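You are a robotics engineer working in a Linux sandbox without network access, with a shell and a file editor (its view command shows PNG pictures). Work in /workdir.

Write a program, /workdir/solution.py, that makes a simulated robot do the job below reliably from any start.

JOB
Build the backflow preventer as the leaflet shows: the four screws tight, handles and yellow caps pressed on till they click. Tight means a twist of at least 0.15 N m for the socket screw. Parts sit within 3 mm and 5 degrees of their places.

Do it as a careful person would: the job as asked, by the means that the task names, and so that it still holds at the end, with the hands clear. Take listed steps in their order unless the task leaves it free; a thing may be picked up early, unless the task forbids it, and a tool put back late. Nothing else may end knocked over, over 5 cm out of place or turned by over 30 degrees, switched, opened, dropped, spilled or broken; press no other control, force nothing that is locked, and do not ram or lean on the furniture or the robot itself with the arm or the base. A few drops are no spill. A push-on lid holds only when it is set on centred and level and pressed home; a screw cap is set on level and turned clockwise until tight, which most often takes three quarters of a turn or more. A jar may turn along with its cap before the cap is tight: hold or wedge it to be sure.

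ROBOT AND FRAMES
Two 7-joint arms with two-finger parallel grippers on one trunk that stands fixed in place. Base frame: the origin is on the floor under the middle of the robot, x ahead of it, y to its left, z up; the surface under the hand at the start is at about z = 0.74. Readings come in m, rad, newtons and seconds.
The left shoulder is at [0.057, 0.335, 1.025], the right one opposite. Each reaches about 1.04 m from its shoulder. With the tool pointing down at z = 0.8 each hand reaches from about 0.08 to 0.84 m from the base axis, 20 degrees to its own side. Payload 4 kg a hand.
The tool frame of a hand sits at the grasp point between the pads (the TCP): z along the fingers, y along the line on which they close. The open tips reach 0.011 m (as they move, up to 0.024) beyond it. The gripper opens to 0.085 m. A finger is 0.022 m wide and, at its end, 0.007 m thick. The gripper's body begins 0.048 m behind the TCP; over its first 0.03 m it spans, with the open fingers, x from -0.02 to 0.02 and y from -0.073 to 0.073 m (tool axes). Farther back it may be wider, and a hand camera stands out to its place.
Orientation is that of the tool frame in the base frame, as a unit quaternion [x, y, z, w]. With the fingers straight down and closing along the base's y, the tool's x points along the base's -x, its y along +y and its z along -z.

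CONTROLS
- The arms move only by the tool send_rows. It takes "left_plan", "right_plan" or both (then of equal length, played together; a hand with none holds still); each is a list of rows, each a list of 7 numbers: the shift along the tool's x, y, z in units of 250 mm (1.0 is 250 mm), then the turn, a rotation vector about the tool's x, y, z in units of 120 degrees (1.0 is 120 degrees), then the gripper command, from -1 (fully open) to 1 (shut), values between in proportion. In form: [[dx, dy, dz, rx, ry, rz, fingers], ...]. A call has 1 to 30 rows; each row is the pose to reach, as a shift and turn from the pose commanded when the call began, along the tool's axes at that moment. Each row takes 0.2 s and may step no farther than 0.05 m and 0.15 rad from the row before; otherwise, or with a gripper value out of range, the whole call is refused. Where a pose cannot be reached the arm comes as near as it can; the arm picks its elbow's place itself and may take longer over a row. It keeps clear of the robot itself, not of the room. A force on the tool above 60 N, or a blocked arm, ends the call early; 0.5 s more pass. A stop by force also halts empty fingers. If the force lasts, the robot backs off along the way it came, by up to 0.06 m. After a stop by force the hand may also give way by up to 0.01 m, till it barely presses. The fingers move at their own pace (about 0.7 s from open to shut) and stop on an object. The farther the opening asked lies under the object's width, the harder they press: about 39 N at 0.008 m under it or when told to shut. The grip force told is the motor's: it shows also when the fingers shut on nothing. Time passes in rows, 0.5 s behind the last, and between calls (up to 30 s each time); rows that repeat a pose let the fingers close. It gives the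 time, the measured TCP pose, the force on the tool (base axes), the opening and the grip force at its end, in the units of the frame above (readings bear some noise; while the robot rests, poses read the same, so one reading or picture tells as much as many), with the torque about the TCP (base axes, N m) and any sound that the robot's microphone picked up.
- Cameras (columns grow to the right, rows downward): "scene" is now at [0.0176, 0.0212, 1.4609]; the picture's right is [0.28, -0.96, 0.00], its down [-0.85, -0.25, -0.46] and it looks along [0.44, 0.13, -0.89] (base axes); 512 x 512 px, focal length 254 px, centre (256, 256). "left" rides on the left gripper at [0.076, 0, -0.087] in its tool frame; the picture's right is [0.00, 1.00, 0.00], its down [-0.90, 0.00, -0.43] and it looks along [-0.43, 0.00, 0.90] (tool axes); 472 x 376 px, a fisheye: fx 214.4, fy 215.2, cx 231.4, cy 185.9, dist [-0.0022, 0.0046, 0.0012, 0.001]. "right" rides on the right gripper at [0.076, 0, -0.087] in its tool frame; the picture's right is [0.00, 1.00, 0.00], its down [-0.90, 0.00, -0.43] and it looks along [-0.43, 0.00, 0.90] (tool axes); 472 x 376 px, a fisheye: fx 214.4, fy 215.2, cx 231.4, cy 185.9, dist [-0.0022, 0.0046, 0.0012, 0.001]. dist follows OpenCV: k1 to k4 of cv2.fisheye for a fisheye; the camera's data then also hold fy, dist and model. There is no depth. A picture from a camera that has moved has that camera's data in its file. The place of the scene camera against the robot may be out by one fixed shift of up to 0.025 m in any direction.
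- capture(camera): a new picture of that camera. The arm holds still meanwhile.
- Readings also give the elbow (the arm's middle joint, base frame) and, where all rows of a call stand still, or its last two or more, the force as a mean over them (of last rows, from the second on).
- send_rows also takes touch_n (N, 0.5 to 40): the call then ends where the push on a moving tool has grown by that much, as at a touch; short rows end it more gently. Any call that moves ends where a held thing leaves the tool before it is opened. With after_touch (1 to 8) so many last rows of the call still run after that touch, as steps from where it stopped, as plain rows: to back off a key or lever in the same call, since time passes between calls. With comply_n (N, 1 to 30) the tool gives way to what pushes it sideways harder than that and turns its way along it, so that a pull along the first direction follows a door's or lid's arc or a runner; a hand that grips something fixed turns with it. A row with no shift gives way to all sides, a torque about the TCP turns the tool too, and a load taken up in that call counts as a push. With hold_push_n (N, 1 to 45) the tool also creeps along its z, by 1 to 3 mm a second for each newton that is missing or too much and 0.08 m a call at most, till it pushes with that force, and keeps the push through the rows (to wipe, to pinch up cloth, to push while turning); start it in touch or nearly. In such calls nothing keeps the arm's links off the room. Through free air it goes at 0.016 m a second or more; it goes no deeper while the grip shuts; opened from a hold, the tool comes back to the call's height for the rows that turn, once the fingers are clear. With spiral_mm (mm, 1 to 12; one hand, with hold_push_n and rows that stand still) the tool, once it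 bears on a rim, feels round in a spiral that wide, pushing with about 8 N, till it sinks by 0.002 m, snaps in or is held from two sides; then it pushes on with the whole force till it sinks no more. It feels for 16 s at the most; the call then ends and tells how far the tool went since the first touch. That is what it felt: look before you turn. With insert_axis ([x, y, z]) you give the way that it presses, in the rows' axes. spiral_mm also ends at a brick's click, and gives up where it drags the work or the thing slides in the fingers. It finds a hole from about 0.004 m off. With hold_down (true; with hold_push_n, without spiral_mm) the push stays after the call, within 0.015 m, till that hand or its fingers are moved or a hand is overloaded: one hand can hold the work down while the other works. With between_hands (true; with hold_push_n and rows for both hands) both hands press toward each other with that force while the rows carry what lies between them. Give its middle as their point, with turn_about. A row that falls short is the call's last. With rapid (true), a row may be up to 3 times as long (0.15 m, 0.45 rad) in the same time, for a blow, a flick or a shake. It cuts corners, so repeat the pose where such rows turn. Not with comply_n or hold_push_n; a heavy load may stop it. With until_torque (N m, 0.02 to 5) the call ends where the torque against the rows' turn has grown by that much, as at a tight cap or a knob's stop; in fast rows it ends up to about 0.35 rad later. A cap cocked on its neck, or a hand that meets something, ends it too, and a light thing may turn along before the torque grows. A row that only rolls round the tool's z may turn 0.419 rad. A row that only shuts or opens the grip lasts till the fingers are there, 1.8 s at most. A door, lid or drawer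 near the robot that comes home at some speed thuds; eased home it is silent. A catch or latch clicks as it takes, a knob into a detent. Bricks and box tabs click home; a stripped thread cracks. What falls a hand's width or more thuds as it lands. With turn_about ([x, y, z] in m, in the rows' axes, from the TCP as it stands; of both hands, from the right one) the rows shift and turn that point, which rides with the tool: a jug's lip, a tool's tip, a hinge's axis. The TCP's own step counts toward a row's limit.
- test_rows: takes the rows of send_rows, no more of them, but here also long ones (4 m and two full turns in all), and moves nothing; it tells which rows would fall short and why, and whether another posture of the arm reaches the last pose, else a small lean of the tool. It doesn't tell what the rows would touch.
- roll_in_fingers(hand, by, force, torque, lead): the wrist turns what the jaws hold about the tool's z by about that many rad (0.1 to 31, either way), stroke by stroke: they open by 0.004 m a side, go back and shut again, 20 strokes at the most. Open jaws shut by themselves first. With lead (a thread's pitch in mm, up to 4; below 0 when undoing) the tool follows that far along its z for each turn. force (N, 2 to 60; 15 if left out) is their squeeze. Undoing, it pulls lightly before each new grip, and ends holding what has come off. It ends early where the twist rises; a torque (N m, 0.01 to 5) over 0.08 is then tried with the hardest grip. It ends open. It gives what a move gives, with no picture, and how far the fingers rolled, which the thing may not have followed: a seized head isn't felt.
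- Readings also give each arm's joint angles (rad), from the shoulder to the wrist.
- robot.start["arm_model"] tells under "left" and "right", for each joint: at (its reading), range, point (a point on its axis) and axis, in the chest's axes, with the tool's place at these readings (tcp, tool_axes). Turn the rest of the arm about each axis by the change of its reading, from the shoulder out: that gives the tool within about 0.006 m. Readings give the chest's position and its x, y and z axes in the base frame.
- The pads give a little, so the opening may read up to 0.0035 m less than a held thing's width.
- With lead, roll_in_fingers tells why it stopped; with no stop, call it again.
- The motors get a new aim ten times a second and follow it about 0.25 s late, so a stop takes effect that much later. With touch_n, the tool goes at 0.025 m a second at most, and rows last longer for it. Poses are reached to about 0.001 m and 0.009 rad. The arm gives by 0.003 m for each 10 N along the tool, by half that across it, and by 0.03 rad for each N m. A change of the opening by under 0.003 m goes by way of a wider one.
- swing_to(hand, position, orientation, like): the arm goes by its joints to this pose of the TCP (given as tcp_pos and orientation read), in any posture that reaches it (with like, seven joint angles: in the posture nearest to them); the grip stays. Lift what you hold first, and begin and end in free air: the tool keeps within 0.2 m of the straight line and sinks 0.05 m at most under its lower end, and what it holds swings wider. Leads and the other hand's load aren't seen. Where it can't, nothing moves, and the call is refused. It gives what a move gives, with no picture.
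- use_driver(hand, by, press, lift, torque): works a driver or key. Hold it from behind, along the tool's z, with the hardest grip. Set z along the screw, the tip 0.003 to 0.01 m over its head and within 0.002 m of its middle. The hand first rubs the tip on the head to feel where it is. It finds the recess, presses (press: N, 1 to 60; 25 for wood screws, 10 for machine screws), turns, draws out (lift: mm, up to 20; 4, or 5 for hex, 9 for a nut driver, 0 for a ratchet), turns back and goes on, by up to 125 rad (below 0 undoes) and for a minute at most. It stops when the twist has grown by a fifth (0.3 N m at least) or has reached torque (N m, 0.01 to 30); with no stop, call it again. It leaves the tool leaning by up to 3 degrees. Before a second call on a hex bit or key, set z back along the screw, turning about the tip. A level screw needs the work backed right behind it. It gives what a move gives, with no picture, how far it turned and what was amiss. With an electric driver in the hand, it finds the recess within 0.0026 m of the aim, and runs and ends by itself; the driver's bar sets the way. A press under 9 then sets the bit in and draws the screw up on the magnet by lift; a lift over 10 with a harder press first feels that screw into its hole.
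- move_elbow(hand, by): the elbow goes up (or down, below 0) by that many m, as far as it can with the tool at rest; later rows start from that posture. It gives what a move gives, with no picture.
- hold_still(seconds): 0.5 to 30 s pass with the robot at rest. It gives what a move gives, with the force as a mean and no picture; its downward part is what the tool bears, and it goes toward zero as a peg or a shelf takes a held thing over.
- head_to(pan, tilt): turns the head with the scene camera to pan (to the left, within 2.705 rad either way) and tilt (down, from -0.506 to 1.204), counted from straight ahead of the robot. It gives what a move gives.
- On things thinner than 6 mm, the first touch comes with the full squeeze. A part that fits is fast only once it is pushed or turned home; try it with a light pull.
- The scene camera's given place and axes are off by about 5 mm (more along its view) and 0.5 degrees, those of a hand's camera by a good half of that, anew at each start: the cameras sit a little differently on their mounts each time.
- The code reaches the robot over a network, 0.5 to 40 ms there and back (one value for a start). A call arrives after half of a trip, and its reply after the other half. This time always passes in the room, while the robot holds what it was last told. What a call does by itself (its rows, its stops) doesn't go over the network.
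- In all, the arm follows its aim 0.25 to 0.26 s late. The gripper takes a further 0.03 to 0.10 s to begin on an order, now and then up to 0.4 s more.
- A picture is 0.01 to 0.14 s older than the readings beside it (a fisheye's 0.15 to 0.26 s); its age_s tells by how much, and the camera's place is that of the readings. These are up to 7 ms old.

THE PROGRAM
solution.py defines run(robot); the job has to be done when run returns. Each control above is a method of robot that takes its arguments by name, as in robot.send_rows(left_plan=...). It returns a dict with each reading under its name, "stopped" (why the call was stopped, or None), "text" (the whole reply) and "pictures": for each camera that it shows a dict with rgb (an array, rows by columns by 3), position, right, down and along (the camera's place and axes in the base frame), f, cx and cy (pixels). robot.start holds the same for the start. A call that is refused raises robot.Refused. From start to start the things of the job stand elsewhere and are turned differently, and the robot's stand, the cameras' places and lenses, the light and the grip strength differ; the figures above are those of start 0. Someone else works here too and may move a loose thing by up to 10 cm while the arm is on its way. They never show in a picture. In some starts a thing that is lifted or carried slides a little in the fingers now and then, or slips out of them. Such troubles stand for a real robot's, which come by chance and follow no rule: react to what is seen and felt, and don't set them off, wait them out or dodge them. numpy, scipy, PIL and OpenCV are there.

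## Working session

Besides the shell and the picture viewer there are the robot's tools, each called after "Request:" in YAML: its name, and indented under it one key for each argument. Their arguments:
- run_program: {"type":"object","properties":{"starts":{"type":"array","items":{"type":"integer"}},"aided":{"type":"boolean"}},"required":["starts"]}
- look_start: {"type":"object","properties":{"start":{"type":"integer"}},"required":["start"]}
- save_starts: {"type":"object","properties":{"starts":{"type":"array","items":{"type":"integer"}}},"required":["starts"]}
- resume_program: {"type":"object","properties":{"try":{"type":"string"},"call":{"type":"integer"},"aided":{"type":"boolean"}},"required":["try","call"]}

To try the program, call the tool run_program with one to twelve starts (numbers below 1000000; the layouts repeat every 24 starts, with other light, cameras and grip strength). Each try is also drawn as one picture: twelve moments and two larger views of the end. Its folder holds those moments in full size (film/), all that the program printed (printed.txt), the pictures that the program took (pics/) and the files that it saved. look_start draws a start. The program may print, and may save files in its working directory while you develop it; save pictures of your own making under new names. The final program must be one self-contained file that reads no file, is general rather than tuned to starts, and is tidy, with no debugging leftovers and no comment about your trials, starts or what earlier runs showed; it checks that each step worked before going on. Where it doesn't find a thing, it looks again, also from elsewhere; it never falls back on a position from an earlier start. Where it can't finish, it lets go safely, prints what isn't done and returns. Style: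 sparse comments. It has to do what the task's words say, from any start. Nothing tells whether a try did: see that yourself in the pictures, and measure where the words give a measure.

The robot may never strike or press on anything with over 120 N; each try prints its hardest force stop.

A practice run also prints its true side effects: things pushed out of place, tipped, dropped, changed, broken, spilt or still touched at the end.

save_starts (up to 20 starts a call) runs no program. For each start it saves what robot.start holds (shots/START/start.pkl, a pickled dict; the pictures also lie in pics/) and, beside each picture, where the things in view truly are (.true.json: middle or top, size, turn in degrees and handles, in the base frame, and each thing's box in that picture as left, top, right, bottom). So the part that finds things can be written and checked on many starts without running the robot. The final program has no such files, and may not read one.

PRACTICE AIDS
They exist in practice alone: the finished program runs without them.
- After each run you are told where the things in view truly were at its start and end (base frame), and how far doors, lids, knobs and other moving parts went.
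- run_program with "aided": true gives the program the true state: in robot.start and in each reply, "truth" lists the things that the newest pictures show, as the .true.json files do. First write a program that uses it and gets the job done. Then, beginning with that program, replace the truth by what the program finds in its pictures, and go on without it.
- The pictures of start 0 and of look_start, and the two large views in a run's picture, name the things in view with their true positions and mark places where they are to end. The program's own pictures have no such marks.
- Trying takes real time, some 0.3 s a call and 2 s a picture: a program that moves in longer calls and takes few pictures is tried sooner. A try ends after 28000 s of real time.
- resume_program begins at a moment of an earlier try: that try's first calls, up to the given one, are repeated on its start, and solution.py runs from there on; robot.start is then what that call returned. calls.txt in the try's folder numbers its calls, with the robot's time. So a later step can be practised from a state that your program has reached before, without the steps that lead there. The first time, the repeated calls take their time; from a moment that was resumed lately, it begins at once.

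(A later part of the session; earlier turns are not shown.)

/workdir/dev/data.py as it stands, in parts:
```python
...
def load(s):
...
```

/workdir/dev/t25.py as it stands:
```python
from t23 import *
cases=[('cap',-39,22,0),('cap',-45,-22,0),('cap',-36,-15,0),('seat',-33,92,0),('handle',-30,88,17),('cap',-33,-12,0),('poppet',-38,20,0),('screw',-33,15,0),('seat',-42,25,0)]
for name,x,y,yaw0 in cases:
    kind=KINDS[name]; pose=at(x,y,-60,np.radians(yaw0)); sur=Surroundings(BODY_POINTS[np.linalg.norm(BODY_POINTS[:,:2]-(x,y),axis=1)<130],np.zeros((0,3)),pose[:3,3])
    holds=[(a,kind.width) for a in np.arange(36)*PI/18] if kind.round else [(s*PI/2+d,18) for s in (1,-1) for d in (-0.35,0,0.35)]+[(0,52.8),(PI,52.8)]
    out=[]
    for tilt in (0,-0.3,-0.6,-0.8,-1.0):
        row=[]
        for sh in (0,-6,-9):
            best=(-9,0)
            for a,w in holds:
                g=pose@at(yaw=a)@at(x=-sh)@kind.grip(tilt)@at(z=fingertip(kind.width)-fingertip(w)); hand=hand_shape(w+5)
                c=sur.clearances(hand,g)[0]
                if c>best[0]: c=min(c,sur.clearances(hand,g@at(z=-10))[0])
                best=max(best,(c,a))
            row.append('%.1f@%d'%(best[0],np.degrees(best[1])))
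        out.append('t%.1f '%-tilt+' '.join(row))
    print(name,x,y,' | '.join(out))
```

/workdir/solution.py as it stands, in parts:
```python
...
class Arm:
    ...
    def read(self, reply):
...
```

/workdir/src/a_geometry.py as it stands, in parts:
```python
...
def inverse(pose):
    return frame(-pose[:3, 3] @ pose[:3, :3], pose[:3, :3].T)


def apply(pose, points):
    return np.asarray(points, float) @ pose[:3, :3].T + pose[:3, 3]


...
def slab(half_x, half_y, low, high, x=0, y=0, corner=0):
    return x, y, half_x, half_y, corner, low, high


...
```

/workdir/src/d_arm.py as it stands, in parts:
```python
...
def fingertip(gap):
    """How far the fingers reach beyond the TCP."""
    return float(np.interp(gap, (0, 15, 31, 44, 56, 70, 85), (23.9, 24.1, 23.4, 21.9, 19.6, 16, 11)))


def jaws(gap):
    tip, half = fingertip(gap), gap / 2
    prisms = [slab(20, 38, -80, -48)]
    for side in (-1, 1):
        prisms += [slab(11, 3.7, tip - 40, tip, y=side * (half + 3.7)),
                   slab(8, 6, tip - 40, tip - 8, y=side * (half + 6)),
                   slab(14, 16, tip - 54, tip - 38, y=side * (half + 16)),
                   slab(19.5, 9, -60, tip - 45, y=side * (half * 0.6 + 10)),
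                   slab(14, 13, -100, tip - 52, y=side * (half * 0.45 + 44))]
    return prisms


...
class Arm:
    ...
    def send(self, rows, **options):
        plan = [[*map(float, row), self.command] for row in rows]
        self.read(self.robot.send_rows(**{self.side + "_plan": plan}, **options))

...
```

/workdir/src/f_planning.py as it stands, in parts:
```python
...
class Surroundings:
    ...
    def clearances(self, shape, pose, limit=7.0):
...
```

Request:
run_program:
  starts: [9,1,7]
  aided: true

```text
start 9: the program ran to its end; ended at 282 s after 160 calls; force stops 0; side effects: none; picture: runs/019_start9/film.png
truly, at the start (base frame, m): check seat middle [0.562, 0.032, 0.75], turned 158.0 degrees; check poppet middle [0.427, -0.074, 0.756], turned 167.0 degrees; check seat middle [0.363, -0.195, 0.75], turned -128.0 degrees; check poppet middle [0.643, -0.015, 0.756], turned 46.0 degrees; cover gasket middle [0.471, 0.141, 0.759], turned -91.0 degrees; domed cover middle [0.375, 0.156, 0.756], turned -100.0 degrees; socket screw middle [0.481, -0.06, 0.756], turned 149.0 degrees; socket screw middle [0.404, 0.004, 0.756], turned 151.0 degrees; socket screw middle [0.486, 0.044, 0.756], turned -95.0 degrees; socket screw middle [0.438, 0.045, 0.756], turned -75.0 degrees; wing handle middle [0.354, -0.292, 0.749], turned -178.0 degrees; wing handle middle [0.425, -0.285, 0.749], turned 84.0 degrees; test cap middle [0.374, -0.05, 0.748], turned -159.0 degrees; test cap middle [0.559, -0.075, 0.748], turned 64.0 degrees; test cap middle [0.46, 0.002, 0.748], turned -64.0 degrees; tee hex key middle [0.589, 0.174, 0.808], turned -17.0 degrees
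truly, at the end (base frame, m): check seat middle [0.562, 0.032, 0.75], turned 158.0 degrees; check poppet middle [0.427, -0.074, 0.756], turned 167.0 degrees; check seat middle [0.363, -0.195, 0.75], turned -128.0 degrees; check poppet middle [0.643, -0.015, 0.756], turned 46.0 degrees; cover gasket middle [0.471, 0.141, 0.759], turned -91.0 degrees; domed cover middle [0.375, 0.156, 0.756], turned -100.0 degrees; socket screw middle [0.481, -0.06, 0.756], turned 149.0 degrees; socket screw middle [0.404, 0.004, 0.756], turned 151.0 degrees; socket screw middle [0.486, 0.044, 0.756], turned -95.0 degrees; socket screw middle [0.438, 0.045, 0.756], turned -75.0 degrees; wing handle middle [0.354, -0.292, 0.749], turned -178.0 degrees; wing handle middle [0.425, -0.285, 0.749], turned 84.0 degrees; test cap middle [0.347, -0.066, 0.748], turned -173.0 degrees; test cap middle [0.559, -0.075, 0.748], turned 64.0 degrees; test cap middle [0.46, 0.002, 0.748], turned -64.0 degrees; tee hex key middle [0.589, 0.174, 0.808], turned -17.0 degrees
drag 0 (20, 0, 0) [ 0.3 -0.3 -0.4] [ 0.1 -0.2 -0.5] [2. 0. 0.] 0
drag 0 (-20, 0, 0) [ 0.2 -0.6  0.8] [0.9 0.5 0.9] [-15.   0.   0.] 0
drag -0.6 (-20, 0, 0) [-0.8  0.1  0.3] [-0.7  1.1 -0.2] [1. 0. 0.] 0
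drag -0.6 (0, 20, 0) [0.7 0.5 0.2] [ 0.2 -0.4  0.1] [2. 3. 0.] 0
drag -0.6 (20, -20, 0) [0.1 0.  0.4] [0.3 0.4 0.1] [ 22. -18.   0.] 0
pinch 0 15.6 15.6 [-14.   0.   0.] 0
pinch 1.5 15.4 15.4 [-15.   0.   0.] 0
pinch 3 13.0 13.0 [-13.   0.   0.] 0
pinch 4.5 9.299999999999999 9.299999999999999 [ 3. -1.  0.] 0
profile [(5, np.float64(6.1), 0), (10, np.float64(12.2), 0), (16, np.float64(12.8), 0), (22, np.float64(12.5), 0), (30, np.float64(12.7), 0), (38, np.float64(14.0), -1), (46, np.float64(29.3), 0), (54, np.float64(34.7), 0)]
profile [(5, np.float64(11.0), 0), (10, np.float64(11.0), -1), (16, np.float64(11.0), -1), (22, np.float64(11.0), 0), (30, np.float64(10.9), 0), (38, np.float64(11.9), 0), (46, np.float64(13.7), 0), (54, np.float64(13.7), 0)]

start 1: the program ran to its end; ended at 271 s after 156 calls; force stops 0; side effects: none; picture: runs/019_start1/film.png
truly, at the start (base frame, m): check seat middle [0.407, 0.187, 0.75], turned 128.0 degrees; check poppet middle [0.428, 0.126, 0.756], turned 15.0 degrees; check seat middle [0.303, -0.075, 0.75], turned -61.0 degrees; check poppet middle [0.341, 0.207, 0.756], turned -20.0 degrees; cover gasket middle [0.432, 0.298, 0.759], turned -103.0 degrees; domed cover middle [0.307, 0.333, 0.756], turned -58.0 degrees; socket screw middle [0.38, -0.102, 0.756], turned -109.0 degrees; socket screw middle [0.312, 0.036, 0.756], turned -33.0 degrees; socket screw middle [0.38, 0.134, 0.756], turned 35.0 degrees; wing handle middle [0.314, -0.15, 0.749], turned -9.0 degrees; wing handle middle [0.409, 0.022, 0.749], turned 21.0 degrees; test cap middle [0.304, 0.135, 0.748], turned 57.0 degrees; test cap middle [0.362, -0.03, 0.748], turned -84.0 degrees; test cap middle [0.496, 0.134, 0.748], turned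 -154.0 degrees; tee hex key middle [0.539, 0.314, 0.808], turned 4.0 degrees; screw block middle [0.43, -0.095, 0.753], turned -90.0 degrees
truly, at the end (base frame, m): check seat middle [0.545, 0.111, 0.8], turned 113.0 degrees; check poppet middle [0.545, 0.07, 0.814], turned 15.0 degrees; check seat middle [0.545, 0.07, 0.8], turned -61.0 degrees; check poppet middle [0.545, 0.111, 0.814], turned -34.0 degrees; cover gasket middle [0.432, 0.298, 0.759], turned -103.0 degrees; domed cover middle [0.307, 0.333, 0.756], turned -58.0 degrees; socket screw middle [0.38, -0.102, 0.756], turned -109.0 degrees; socket screw middle [0.596, 0.102, 0.756], turned -89.0 degrees; socket screw middle [0.38, 0.134, 0.756], turned 35.0 degrees; wing handle middle [0.314, -0.15, 0.749], turned -9.0 degrees; wing handle middle [0.409, 0.022, 0.749], turned 21.0 degrees; test cap middle [0.304, 0.135, 0.748], turned 57.0 degrees; test cap middle [0.362, -0.03, 0.748], turned -84.0 degrees; test cap middle [0.496, 0.134, 0.748], turned -154.0 degrees; tee hex key middle [0.539, 0.314, 0.808], turned 4.0 degrees; backflow leaflet middle [0.774, 0.09, 0.873], turned -100.0 degrees

start 7: the program ran to its end; ended at 292 s after 177 calls; force stops 0; side effects: none; picture: runs/019_start7/film.png
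truly, at the start (base frame, m): check seat middle [0.392, 0.001, 0.75], turned -31.0 degrees; check poppet middle [0.392, 0.064, 0.756], turned -88.0 degrees; check seat middle [0.49, 0.081, 0.75], turned -53.0 degrees; check poppet middle [0.323, 0.006, 0.756], turned -64.0 degrees; cover gasket middle [0.458, 0.268, 0.759], turned -90.0 degrees; domed cover middle [0.362, 0.344, 0.756], turned -74.0 degrees; socket screw middle [0.527, 0.186, 0.756], turned 68.0 degrees; socket screw middle [0.495, 0.161, 0.756], turned 83.0 degrees; socket screw middle [0.549, 0.077, 0.756], turned -45.0 degrees; socket screw middle [0.615, -0.098, 0.756], turned -129.0 degrees; wing handle middle [0.322, 0.073, 0.749], turned -76.0 degrees; wing handle middle [0.422, -0.08, 0.749], turned 101.0 degrees; test cap middle [0.324, -0.07, 0.748], turned -58.0 degrees; test cap middle [0.535, 0.262, 0.748], turned 69.0 degrees; test cap middle [0.33, -0.199, 0.748], turned -88.0 degrees; yellow plug middle [0.511, -0.208, 0.747], turned -90.0 degrees
truly, at the end (base frame, m): check seat middle [0.595, 0.162, 0.8], turned -46.0 degrees; check poppet middle [0.595, 0.161, 0.814], turned -58.0 degrees; check seat middle [0.595, 0.12, 0.8], turned -45.0 degrees; check poppet middle [0.595, 0.12, 0.814], turned -31.0 degrees; cover gasket middle [0.458, 0.268, 0.759], turned -90.0 degrees; domed cover middle [0.362, 0.344, 0.756], turned -74.0 degrees; socket screw middle [0.527, 0.186, 0.756], turned 68.0 degrees; socket screw middle [0.495, 0.161, 0.756], turned 83.0 degrees; socket screw middle [0.549, 0.077, 0.756], turned -45.0 degrees; socket screw middle [0.615, -0.098, 0.756], turned -129.0 degrees; wing handle middle [0.322, 0.073, 0.749], turned -76.0 degrees; wing handle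 middle [0.422, -0.08, 0.749], turned 101.0 degrees; test cap middle [0.324, -0.07, 0.748], turned -58.0 degrees; test cap middle [0.535, 0.262, 0.748], turned 69.0 degrees; test cap middle [0.33, -0.199, 0.748], turned -88.0 degrees; backflow leaflet middle [0.82, 0.042, 0.873], turned -85.0 degrees
```

```bash
cd /workdir; grep -v -E '^ *[0-9.]+ #[0-9]+     \.|found' runs/019_start7/log.txt | cut -c1-200; grep -A28 -m1 PLAN runs/019_start7/log.txt | sed -E 's/ q \[[^]]*\]//; s/ T \[[^]]*\]//; s/send_rows//; s/grip [0-9.]+//' | cut -c1-230
```

```text
  19.1 #5 body 0.73 [596. 128. 800.]
  38.0 #21 flange 0.72 [598.5 143.  800. ]
  95.3 #56 calibrated [595.16 140.01 799.97] -0.11 [ 1.53  0.49  3.4  -3.51  1.62  2.41] [-2.01  1.33  4.48 -1.46 -2.63 -1.29]
  95.3 #56 PLAN seat right cost 1.5 tilt 0.00 [490.82  80.65 740.  ] -> [595.12 119.01 790.  ]
 129.1 #59    close look 0.81 [-0.77 -0.79] -0.0
 135.9 #66    in hand [ 0.58 -0.41] -0.8 deg score 0.59 0.60 gap 30.6
 144.3 #72    in hand [0.23 0.36] -2.7 deg score 0.44 0.48 gap 30.6
 153.0 #81    pushed 10.0 [0.56 0.81] False
 161.6 #82    pushed 4.8 [-3.8  -2.94] False
 162.9 #83    pushed 4.8 [-3.8  -2.94] False
 164.2 #84    pushed 4.8 [-3.8  -2.94] False
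 168.7 #88    inspect seat 0.27 [ 0.77  0.42 -0.85] 0.0 deg
 168.7 #88 PLAN seat left cost 1.8 tilt 0.00 [391.95   0.81 740.  ] -> [595.2  161.01 790.  ]
 185.2 #93    close look 0.83 [ 0.17 -0.19] -0.0
 194.6 #102    in hand [-1.29  2.16] -2.8 deg score 0.58 0.61 gap 30.2
 203.7 #108    in hand [-0.67  1.5 ] -2.6 deg score 0.73 0.74 gap 30.2
 212.2 #116    pushed 0.1 [0.54 0.31] False
 216.8 #120    inspect seat 0.96 [ 0.54  0.44 -0.44] 0.0 deg
 216.8 #120 PLAN poppet left cost 0.0 tilt 0.00 [392.59  64.05 740.  ] -> [595.2  161.01 798.  ]
 227.0 #124    close look 0.79 [ 0.18 -0.35] 0.0
 234.6 #132    in hand [ 1.34 -1.16] -1.1 deg score 0.63 0.64 gap 14.2
 243.4 #138    in hand [ 0.63 -0.38] -0.9 deg score 0.51 0.54 gap 14.2
 251.3 #145    pushed 0.2 [0.4  0.63] False
 255.8 #149    inspect poppet 0.83 [ 0.25  0.29 -1.61] 0.0 deg
 255.8 #149 PLAN poppet left cost 0.1 tilt 0.00 [323.77   5.95 740.  ] -> [595.12 119.01 798.  ]
 263.5 #153    close look 0.81 [-0.25 -0.34] 0.0
 270.2 #160    in hand [-1.87  3.06] 1.7 deg score 0.60 0.57 gap 14.5
 279.4 #166    in hand [-0.87  1.83] 0.1 deg score 0.50 0.56 gap 14.5
 287.4 #173    pushed -0.7 [0.28 0.52] False
 291.9 #177    inspect poppet 0.80 [ 0.84  0.1  -0.67] -0.0 deg
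  95.3 #56 PLAN seat right cost 1.5 tilt 0.00 [490.82  80.65 740.  ] -> [595.12 119.01 790.  ]
 126.5 #57     .  r 2  [489.3  81.9 914.3] gap 45.2  F [0.4, -0.9, 0.8] 
 129.1 #58     .  r 10  [492.2  80.8 827.8] gap 45.2  F [0.1, -0.8, 0.2] 
 129.1 #59     . capture right
 129.1 #59    close look 0.81 [-0.77 -0.79] -0.0
 131.6 #60     .  r 8 {'touch_n': 5} [490.1  79.5 790.4] gap 45.2  F [-0.4, -0.8, 0.1] 
 132.3 #61     .  r 1  [490.2  79.7 791.6] gap 45.2  F [-0.5, 1.2, -0.8] 
 133.5 #62     .  r 3 {'touch_n': 5} [490.1  80.6 777.6] gap 45.2  F [0.1, -0.4, -0.4] 
 134.2 #63     .  r 1  [490.2  79.5 776.9] gap 45.2  F [0.0, -0.1, 0.3] 
 135.2 #64     .  r 1  [489.9  79.9 777. ] gap 30.6  F [1.2, -0.8, 0.5] 
 135.9 #65     .  r 1  [489.9  79.9 777. ] gap 30.6  F [0.3, 0.3, 0.4] 
 135.9 #66     . capture right
 135.9 #66    in hand [ 0.58 -0.41] -0.8 deg score 0.59 0.60 gap 30.6
 138.2 #67     .  r 7  [489.3  79.5 827.7] gap 30.6  F [0.6, -0.2, -0.5] 
 140.0 #68     .  r 6  [489.8  79.2 928.8] gap 30.6  F [-0.9, 0.0, -0.6] 
 141.4 #69     .  r 3  [592.5 115.1 925.6] gap 30.6  F [1.0, 0.6, 0.1] 
 143.5 #70     .  r 8  [594.8 118.6 857.5] gap 30.6  F [0.5, 0.4, -0.7] 
 144.3 #71     .  r 1  [594.8 118.7 857.4] gap 30.6  F [-0.5, 0.0, 0.5] 
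 144.3 #72     . capture right
 144.3 #72    in hand [0.23 0.36] -2.7 deg score 0.44 0.48 gap 30.6
 146.0 #73     .  r 4 {'touch_n': 5} [594.5 119.  839.1] gap 30.6  F [-0.1, -0.1, 1.3] 
 146.8 #74     .  r 1  [596.6 117.8 839. ] gap 30.6  F [0.4, -0.4, -0.5] 
 147.5 #75     .  r 1  [595.1 119.4 840.3] gap 30.6  F [-0.1, -0.1, -0.4] 
 148.3 #76     .  r 1  [594.8 119.5 839.3] gap 30.6  F [0.2, 0.2, -0.2] 
 149.0 #77     .  r 1  [596.2 118.4 839.3] gap 30.6  F [-1.4, -0.4, 0.0] 
 149.8 #78     .  r 1  [594.5 119.7 839.3] gap 30.6  F [-1.3, 0.3, 0.7] 
 150.5 #79     .  r 1  [595.3 118.3 839.8] gap 30.6  F [-0.6, -0.6, -0.1] 
 151.3 #80     .  r 1  [596.1 119.  840.3] gap 30.6  F [-0.1, -0.4, -0.6] 
 153.0 #81     .  r 10 {'touch_n': 5} [595.8 119.6 837. ] gap 30.6  F [-0.5, 0.7, 1.0] stopped in row 6 (right hand): the force on the tool changed by as much as was asked; the commanded pose now lies on the row's line, as far alo
```

```bash
cd /workdir; grep -l "z20f" runs/*/solution.py; python3 - <<'E'
import pickle,numpy as np,glob
from scipy.spatial.transform import Rotation as Ro
np.set_printoptions(precision=2,suppress=True,linewidth=200)
f=[f for f in glob.glob('runs/*/solution.py') if 'z20f' in open(f).read()][0].replace('solution.py','log.pkl')
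D=pickle.load(open(f,'rb')); p0,R0,q0=D[0][2:5]
cum=np.zeros(3)
for i,(n,d,p,R,q,t) in enumerate(D):
    cum+=d
    if i in(0,8) or 9<=i<25 or 73<=i<85 or i>=97: print(n,cum*1000,'err',(R0.T@(p-p0)-cum)*1000,'rot',Ro.from_matrix(R0.T@R).as_rotvec()*1000,'dq',((q-q0)*1000).round().astype(int))
E
grep -E '#8[1-4] ' runs/019_start7/log.txt | grep ' \. ' | sed -E 's/ q \[[^]]*\]//' | cut -c1-700
```

```text
runs/010_start0/solution.py
go [0. 0. 0.] err [0. 0. 0.] rot [0. 0. 0.] dq [0 0 0 0 0 0 0]
still [0. 0. 0.] err [ 0.07  0.13 -0.4 ] rot [ 4.25 -1.39  3.95] dq [-4 -2 -4  2  0 -1  4]
ax0 [0.25 0.   0.  ] err [-1.34 -0.86 -0.3 ] rot [1.98 0.29 3.95] dq [-2  2 -2 -3  0  0  5]
ax0 [0.5 0.  0. ] err [-1.5  -0.83 -0.3 ] rot [3.95 0.59 3.95] dq [-2  2 -2 -3  0  0  5]
ax0 [0.75 0.   0.  ] err [-1.75 -0.83 -0.4 ] rot [ 4.25 -1.39  3.95] dq [-2  2 -2 -3  0  0  5]
ax0 [1. 0. 0.] err [-2.85 -0.78 -0.4 ] rot [1.98 0.29 3.95] dq [-2  2 -2 -7  0  2  9]
ax0 [1.25 0.   0.  ] err [-1.94 -1.15 -0.41] rot [ 4.25 -1.39  3.95] dq [-2  2 -2 -3  0  0  5]
ax0 [1.5 0.  0. ] err [-3.04 -0.79 -0.5 ] rot [1.98 0.29 3.95] dq [-2  2 -2 -5  0  2  7]
ax0 [1.75 0.   0.  ] err [-3.26 -0.88 -0.8 ] rot [ 4.25 -1.39  3.95] dq [-2  2 -2 -5  0  2  7]
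ax0 [2. 0. 0.] err [-3.51 -0.88 -0.8 ] rot [ 4.25 -1.39  3.95] dq [-2  2 -2 -5  0  2  7]
ax0 [2.25 0.   0.  ] err [-2.71 -0.87 -0.8 ] rot [ 4.25 -1.39  3.95] dq [ 0  0 -2 -3  0  0  5]
ax0 [2.5 0.  0. ] err [-2.99 -0.78 -0.8 ] rot [ 4.25 -1.39  3.95] dq [-2  0 -2 -3  0  0  5]
ax0 [2.75 0.   0.  ] err [-3.24 -0.78 -0.7 ] rot [3.95 0.59 3.95] dq [-2  0 -2 -3  0  0  5]
ax0 [3. 0. 0.] err [-3.49 -0.78 -0.8 ] rot [3.95 0.59 3.95] dq [-2  0 -2 -3  0  0  5]
ax0 [3.25 0.   0.  ] err [-3.74 -0.78 -0.8 ] rot [ 4.25 -1.39  3.95] dq [-2  0 -2 -3  0  0  5]
ax0 [3.5 0.  0. ] err [-3.99 -0.78 -0.8 ] rot [ 4.25 -1.39  3.95] dq [-2  0 -2 -3  0  0  5]
ax0 [3.75 0.   0.  ] err [-4.24 -0.78 -0.8 ] rot [3.95 0.59 3.95] dq [-2  0 -2 -3  0  0  5]
ax0 [4. 0. 0.] err [-4.49 -0.78 -0.8 ] rot [ 4.25 -1.39  3.95] dq [-2  0 -2 -3  0  0  5]
ax2 [0. 0. 2.] err [-2.43 -1.61  0.49] rot [ 4.25 -1.39  3.95] dq [ -4  16 -13  -5  17   6  -3]
ax2 [0. 0. 4.] err [-2.74 -1.29 -0.41] rot [1.98 0.29 3.95] dq [ -4  17 -13  -3  19   2  -5]
ax2 [0. 0. 6.] err [-2.66 -0.23 -0.1 ] rot [1.98 0.29 3.95] dq [-6 19 -9  2 21 -3 -7]
ax2 [0. 0. 8.] err [-2.37 -0.16 -0.2 ] rot [1.98 0.29 3.95] dq [-6 21 -7  5 24 -8 -9]
ax2 [ 0.  0. 10.] err [-2.48 -1.15  0.1 ] rot [1.98 0.29 3.95] dq [  0  24  -4   5  26 -12 -12]
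ax2 [ 0.  0. 12.] err [-2.35 -1.23  0.4 ] rot [1.98 0.29 3.95] dq [  0  26  -2   9  30 -15 -14]
ax2 [ 0.  0. 14.] err [-2.29 -1.11  0.1 ] rot [1.98 0.29 3.95] dq [  0  30   1  11  31 -21 -15]
ax2 [ 0.  0. 16.] err [-2.19 -1.09 -0.8 ] rot [1.98 0.29 3.95] dq [  1  30   3  14  33 -24 -17]
ax2 [ 0.  0. 18.] err [-2.94 -1.02 -0.4 ] rot [ 2.28 -1.69  3.95] dq [  1  33   5  16  37 -28 -19]
ax2 [ 0.  0. 20.] err [-2.94 -1.03 -1.1 ] rot [1.98 0.29 3.95] dq [  1  35   7  16  38 -31 -19]
ax2 [ 0.  0. 22.] err [-2.74 -0.67 -0.5 ] rot [ 2.28 -1.69  3.95] dq [  3  38  10  21  42 -36 -22]
ax2 [ 0.  0. 24.] err [-2.64 -2.02 -0.21] rot [1.98 0.29 3.95] dq [  7  42  14  21  45 -40 -24]
z20 [ 0.  0. 20.] err [-2.44 -0.98 -0.2 ] rot [1.98 0.29 3.95] dq [  5  33  14  19  35 -36 -17]
z20 [0. 0. 0.] err [-3.09 -1.17 -0.5 ] rot [ 4.25 -1.39  3.95] dq [ -4   7  -7 -10   5   7   7]
z20 [ 0.  0. 20.] err [-2.26 -1.87 -1.01] rot [3.95 0.59 3.95] dq [  8  30  17  18  31 -36 -15]
z20 [0. 0. 0.] err [-3.12 -1.07 -1.2 ] rot [ 4.25 -1.39  3.95] dq [ -2   3  -4 -10   2   6  11]
z20 [ 0.  0. 20.] err [-2.58 -0.5  -0.9 ] rot [ 2.28 -1.69  3.95] dq [  7  28  21  19  28 -40 -12]
z20 [0. 0. 0.] err [-2.1  -0.33 -0.7 ] rot [ 4.25 -1.39  3.95] dq [ -6   9 -13  -7   9   7   2]
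z20 [ 0.  0. 20.] err [-2.77 -0.57 -0.3 ] rot [3.95 0.59 3.95] dq [  3  33  12  18  35 -35 -15]
z20 [0. 0. 0.] err [-2.78 -1.17 -0.4 ] rot [3.95 0.59 3.95] dq [-4  7 -7 -9  7  6  5]
z20f [ 0.  0. 20.] err [-1.55 -0.82  0.7 ] rot [1.98 0.29 3.95] dq [  7  31  17  21  33 -40 -17]
z20f [0. 0. 0.] err [-1.76 -1.06 -1.3 ] rot [ 4.25 -1.38  1.97] dq [-4  2 -6 -7  2  4  5]
z20f [ 0.  0. 20.] err [-3.03 -0.75 -0.4 ] rot [1.98 0.29 3.95] dq [  7  30  22  18  30 -38 -10]
z20f [0. 0. 0.] err [-2.61 -0.7  -0.5 ] rot [ 4.25 -1.39  3.95] dq [-2  2  1 -7  0  0 11]
 153.0 #81     . send_rows r 10 {'touch_n': 5} [595.8 119.6 837. ] gap 30.6 grip 26.7 F [-0.5, 0.7, 1.0] T [0.01, 0.0, 0.0] stopped in row 6 (right hand): the force on the tool changed by as much as was asked; the commanded pose now lies on the row's line, as far along as the tool got
 161.6 #82     . send_rows r 2 {'hold_push_n': 8, 'spiral_mm': 3, 'insert_axis': [-0.004905388224867638, 0.00662987625498016, 0.9999659903752762]} [590.7 115.7 831.8] gap 30.6 grip 27.2 F [0.3, -0.2, 0.2] T [0.0, -0.06, -0.02] the right tool went since the first touch: [-0.0048, -0.0031, -0.005] | stopped in row 2 (right hand): it sank and bears again, or is held from two sides; the commanded pose is now the measured one
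 162.9 #83     . send_rows r 5 {'touch_n': 5} [590.7 115.7 831.8] gap 30.6 grip 27.5 F [-0.3, 0.5, 0.6] T [-0.01, 0.0, 0.01] stopped in row 4 (right hand): the force on the tool changed by as much as was asked; the commanded pose now lies on the row's line, as far along as the tool got
 164.2 #84     . send_rows r 5 {'touch_n': 5} [590.7 115.7 831.8] gap 30.6 grip 27.4 F [0.9, 0.0, 1.7] T [0.0, -0.01, 0.01] stopped in row 3 (right hand): the force on the tool changed by as much as was asked; the commanded pose now lies on the row's line, as far along as the tool got
```

```bash
cd /workdir; python3 - <<'E'
p='src/d_arm.py'; s=open(p).read()
a=s.index('        prisms += [slab(11, 3.7'); b=s.index('                   slab(19.5, 9')
s=s[:a]+'''        prisms += [slab(11, 3.5, tip - 40, tip, y=side * (half + 3.5)),
                   slab(11, 6.4, tip - 40, tip - 7, y=side * (half + 6.4)),
                   slab(12.5, 11, tip - 44, tip - 39, y=side * (half + 11)),
                   slab(14, 15, tip - 48, tip - 43, y=side * (half + 15)),
                   slab(14, 17.5, tip - 56, tip - 47, y=side * (half + 17.5)),
'''+s[b:]
open(p,'w').write(s)
E
sed -i 's/for sh in (0,-6,-9)/for sh in (-6,-9,-12)/; s/hand_shape(w+5)/hand_shape(w+3)/; s/for tilt in (0,-0.3,-0.6,-0.8,-1.0)/for tilt in (0,-0.3,-0.6,-0.9)/' dev/t25.py
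python3 - <<'E'
s=open('/workdir/dev/t25.py').read()
s=s.replace("c=sur.clearances(hand,g)[0]","""pad=apply(inverse(pose)@g,[(x_,0,fingertip(w)-z_) for x_ in np.arange(-11,11.1) for z_ in np.arange(0,30,0.5)]); pad=pad[pad[:,2]<kind.band[1]-2]
                if np.hypot(pad[:,0],pad[:,1]).min()>2: continue
                c=sur.clearances(hand,g)[0]""")
open('/workdir/dev/t25.py','w').write(s)
E
python3 dev/t25.py
```

```text
cap -39 22 t0.0 -6.3@170 -6.1@170 -5.3@160 | t0.3 -3.9@149 -2.6@149 -0.9@149 | t0.6 -2.4@140 -0.2@140 1.6@140 | t0.9 -0.5@130 0.6@130 2.1@140
cap -45 -22 t0.0 -7.1@190 -5.1@219 -3.9@230 | t0.3 -2.6@210 -0.4@210 2.2@210 | t0.6 0.3@219 2.7@219 5.4@219 | t0.9 1.0@230 2.6@230 4.5@230
cap -36 -15 t0.0 -6.7@270 -6.7@270 -6.7@270 | t0.3 -5.9@219 -5.9@219 -4.0@219 | t0.6 -5.3@190 -5.2@190 -3.6@219 | t0.9 -4.9@230 -2.7@230 -1.1@230
seat -33 92 t0.0 0.7@160 2.9@160 5.8@160 | t0.3 4.9@180 7.0@180 7.0@180 | t0.6 5.4@180 -9.0@0 -9.0@0 | t0.9 6.5@180 -9.0@0 -9.0@0
handle -30 88 t0.0 -5.7@69 -6.0@90 -6.0@69 | t0.3 -6.0@69 -4.3@180 -4.1@180 | t0.6 -0.4@180 0.3@180 0.3@180 | t0.9 -1.0@180 0.3@180 0.3@180
cap -33 -12 t0.0 -7.6@170 -7.6@170 -7.1@170 | t0.3 -6.2@149 -6.2@140 -5.8@140 | t0.6 -6.2@149 -5.5@190 -5.2@190 | t0.9 -5.4@190 -5.4@190 -3.7@230
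poppet -38 20 t0.0 -5.4@200 -4.2@140 -2.0@140 | t0.3 -4.1@130 -2.5@140 -0.5@140 | t0.6 -1.7@130 -0.9@130 0.8@130 | t0.9 -1.6@130 -0.7@130 0.6@130
screw -33 15 t0.0 -4.9@200 -4.4@210 -4.5@210 | t0.3 -4.0@210 -4.9@210 -4.4@140 | t0.6 -4.3@219 -4.4@130 -2.8@130 | t0.9 -4.6@130 -3.4@130 -9.0@0
seat -42 25 t0.0 -5.0@260 -5.3@140 -2.5@140 | t0.3 -2.5@140 -2.3@140 -0.7@149 | t0.6 -2.9@130 -9.0@0 -9.0@0 | t0.9 -1.5@140 -9.0@0 -9.0@0
```

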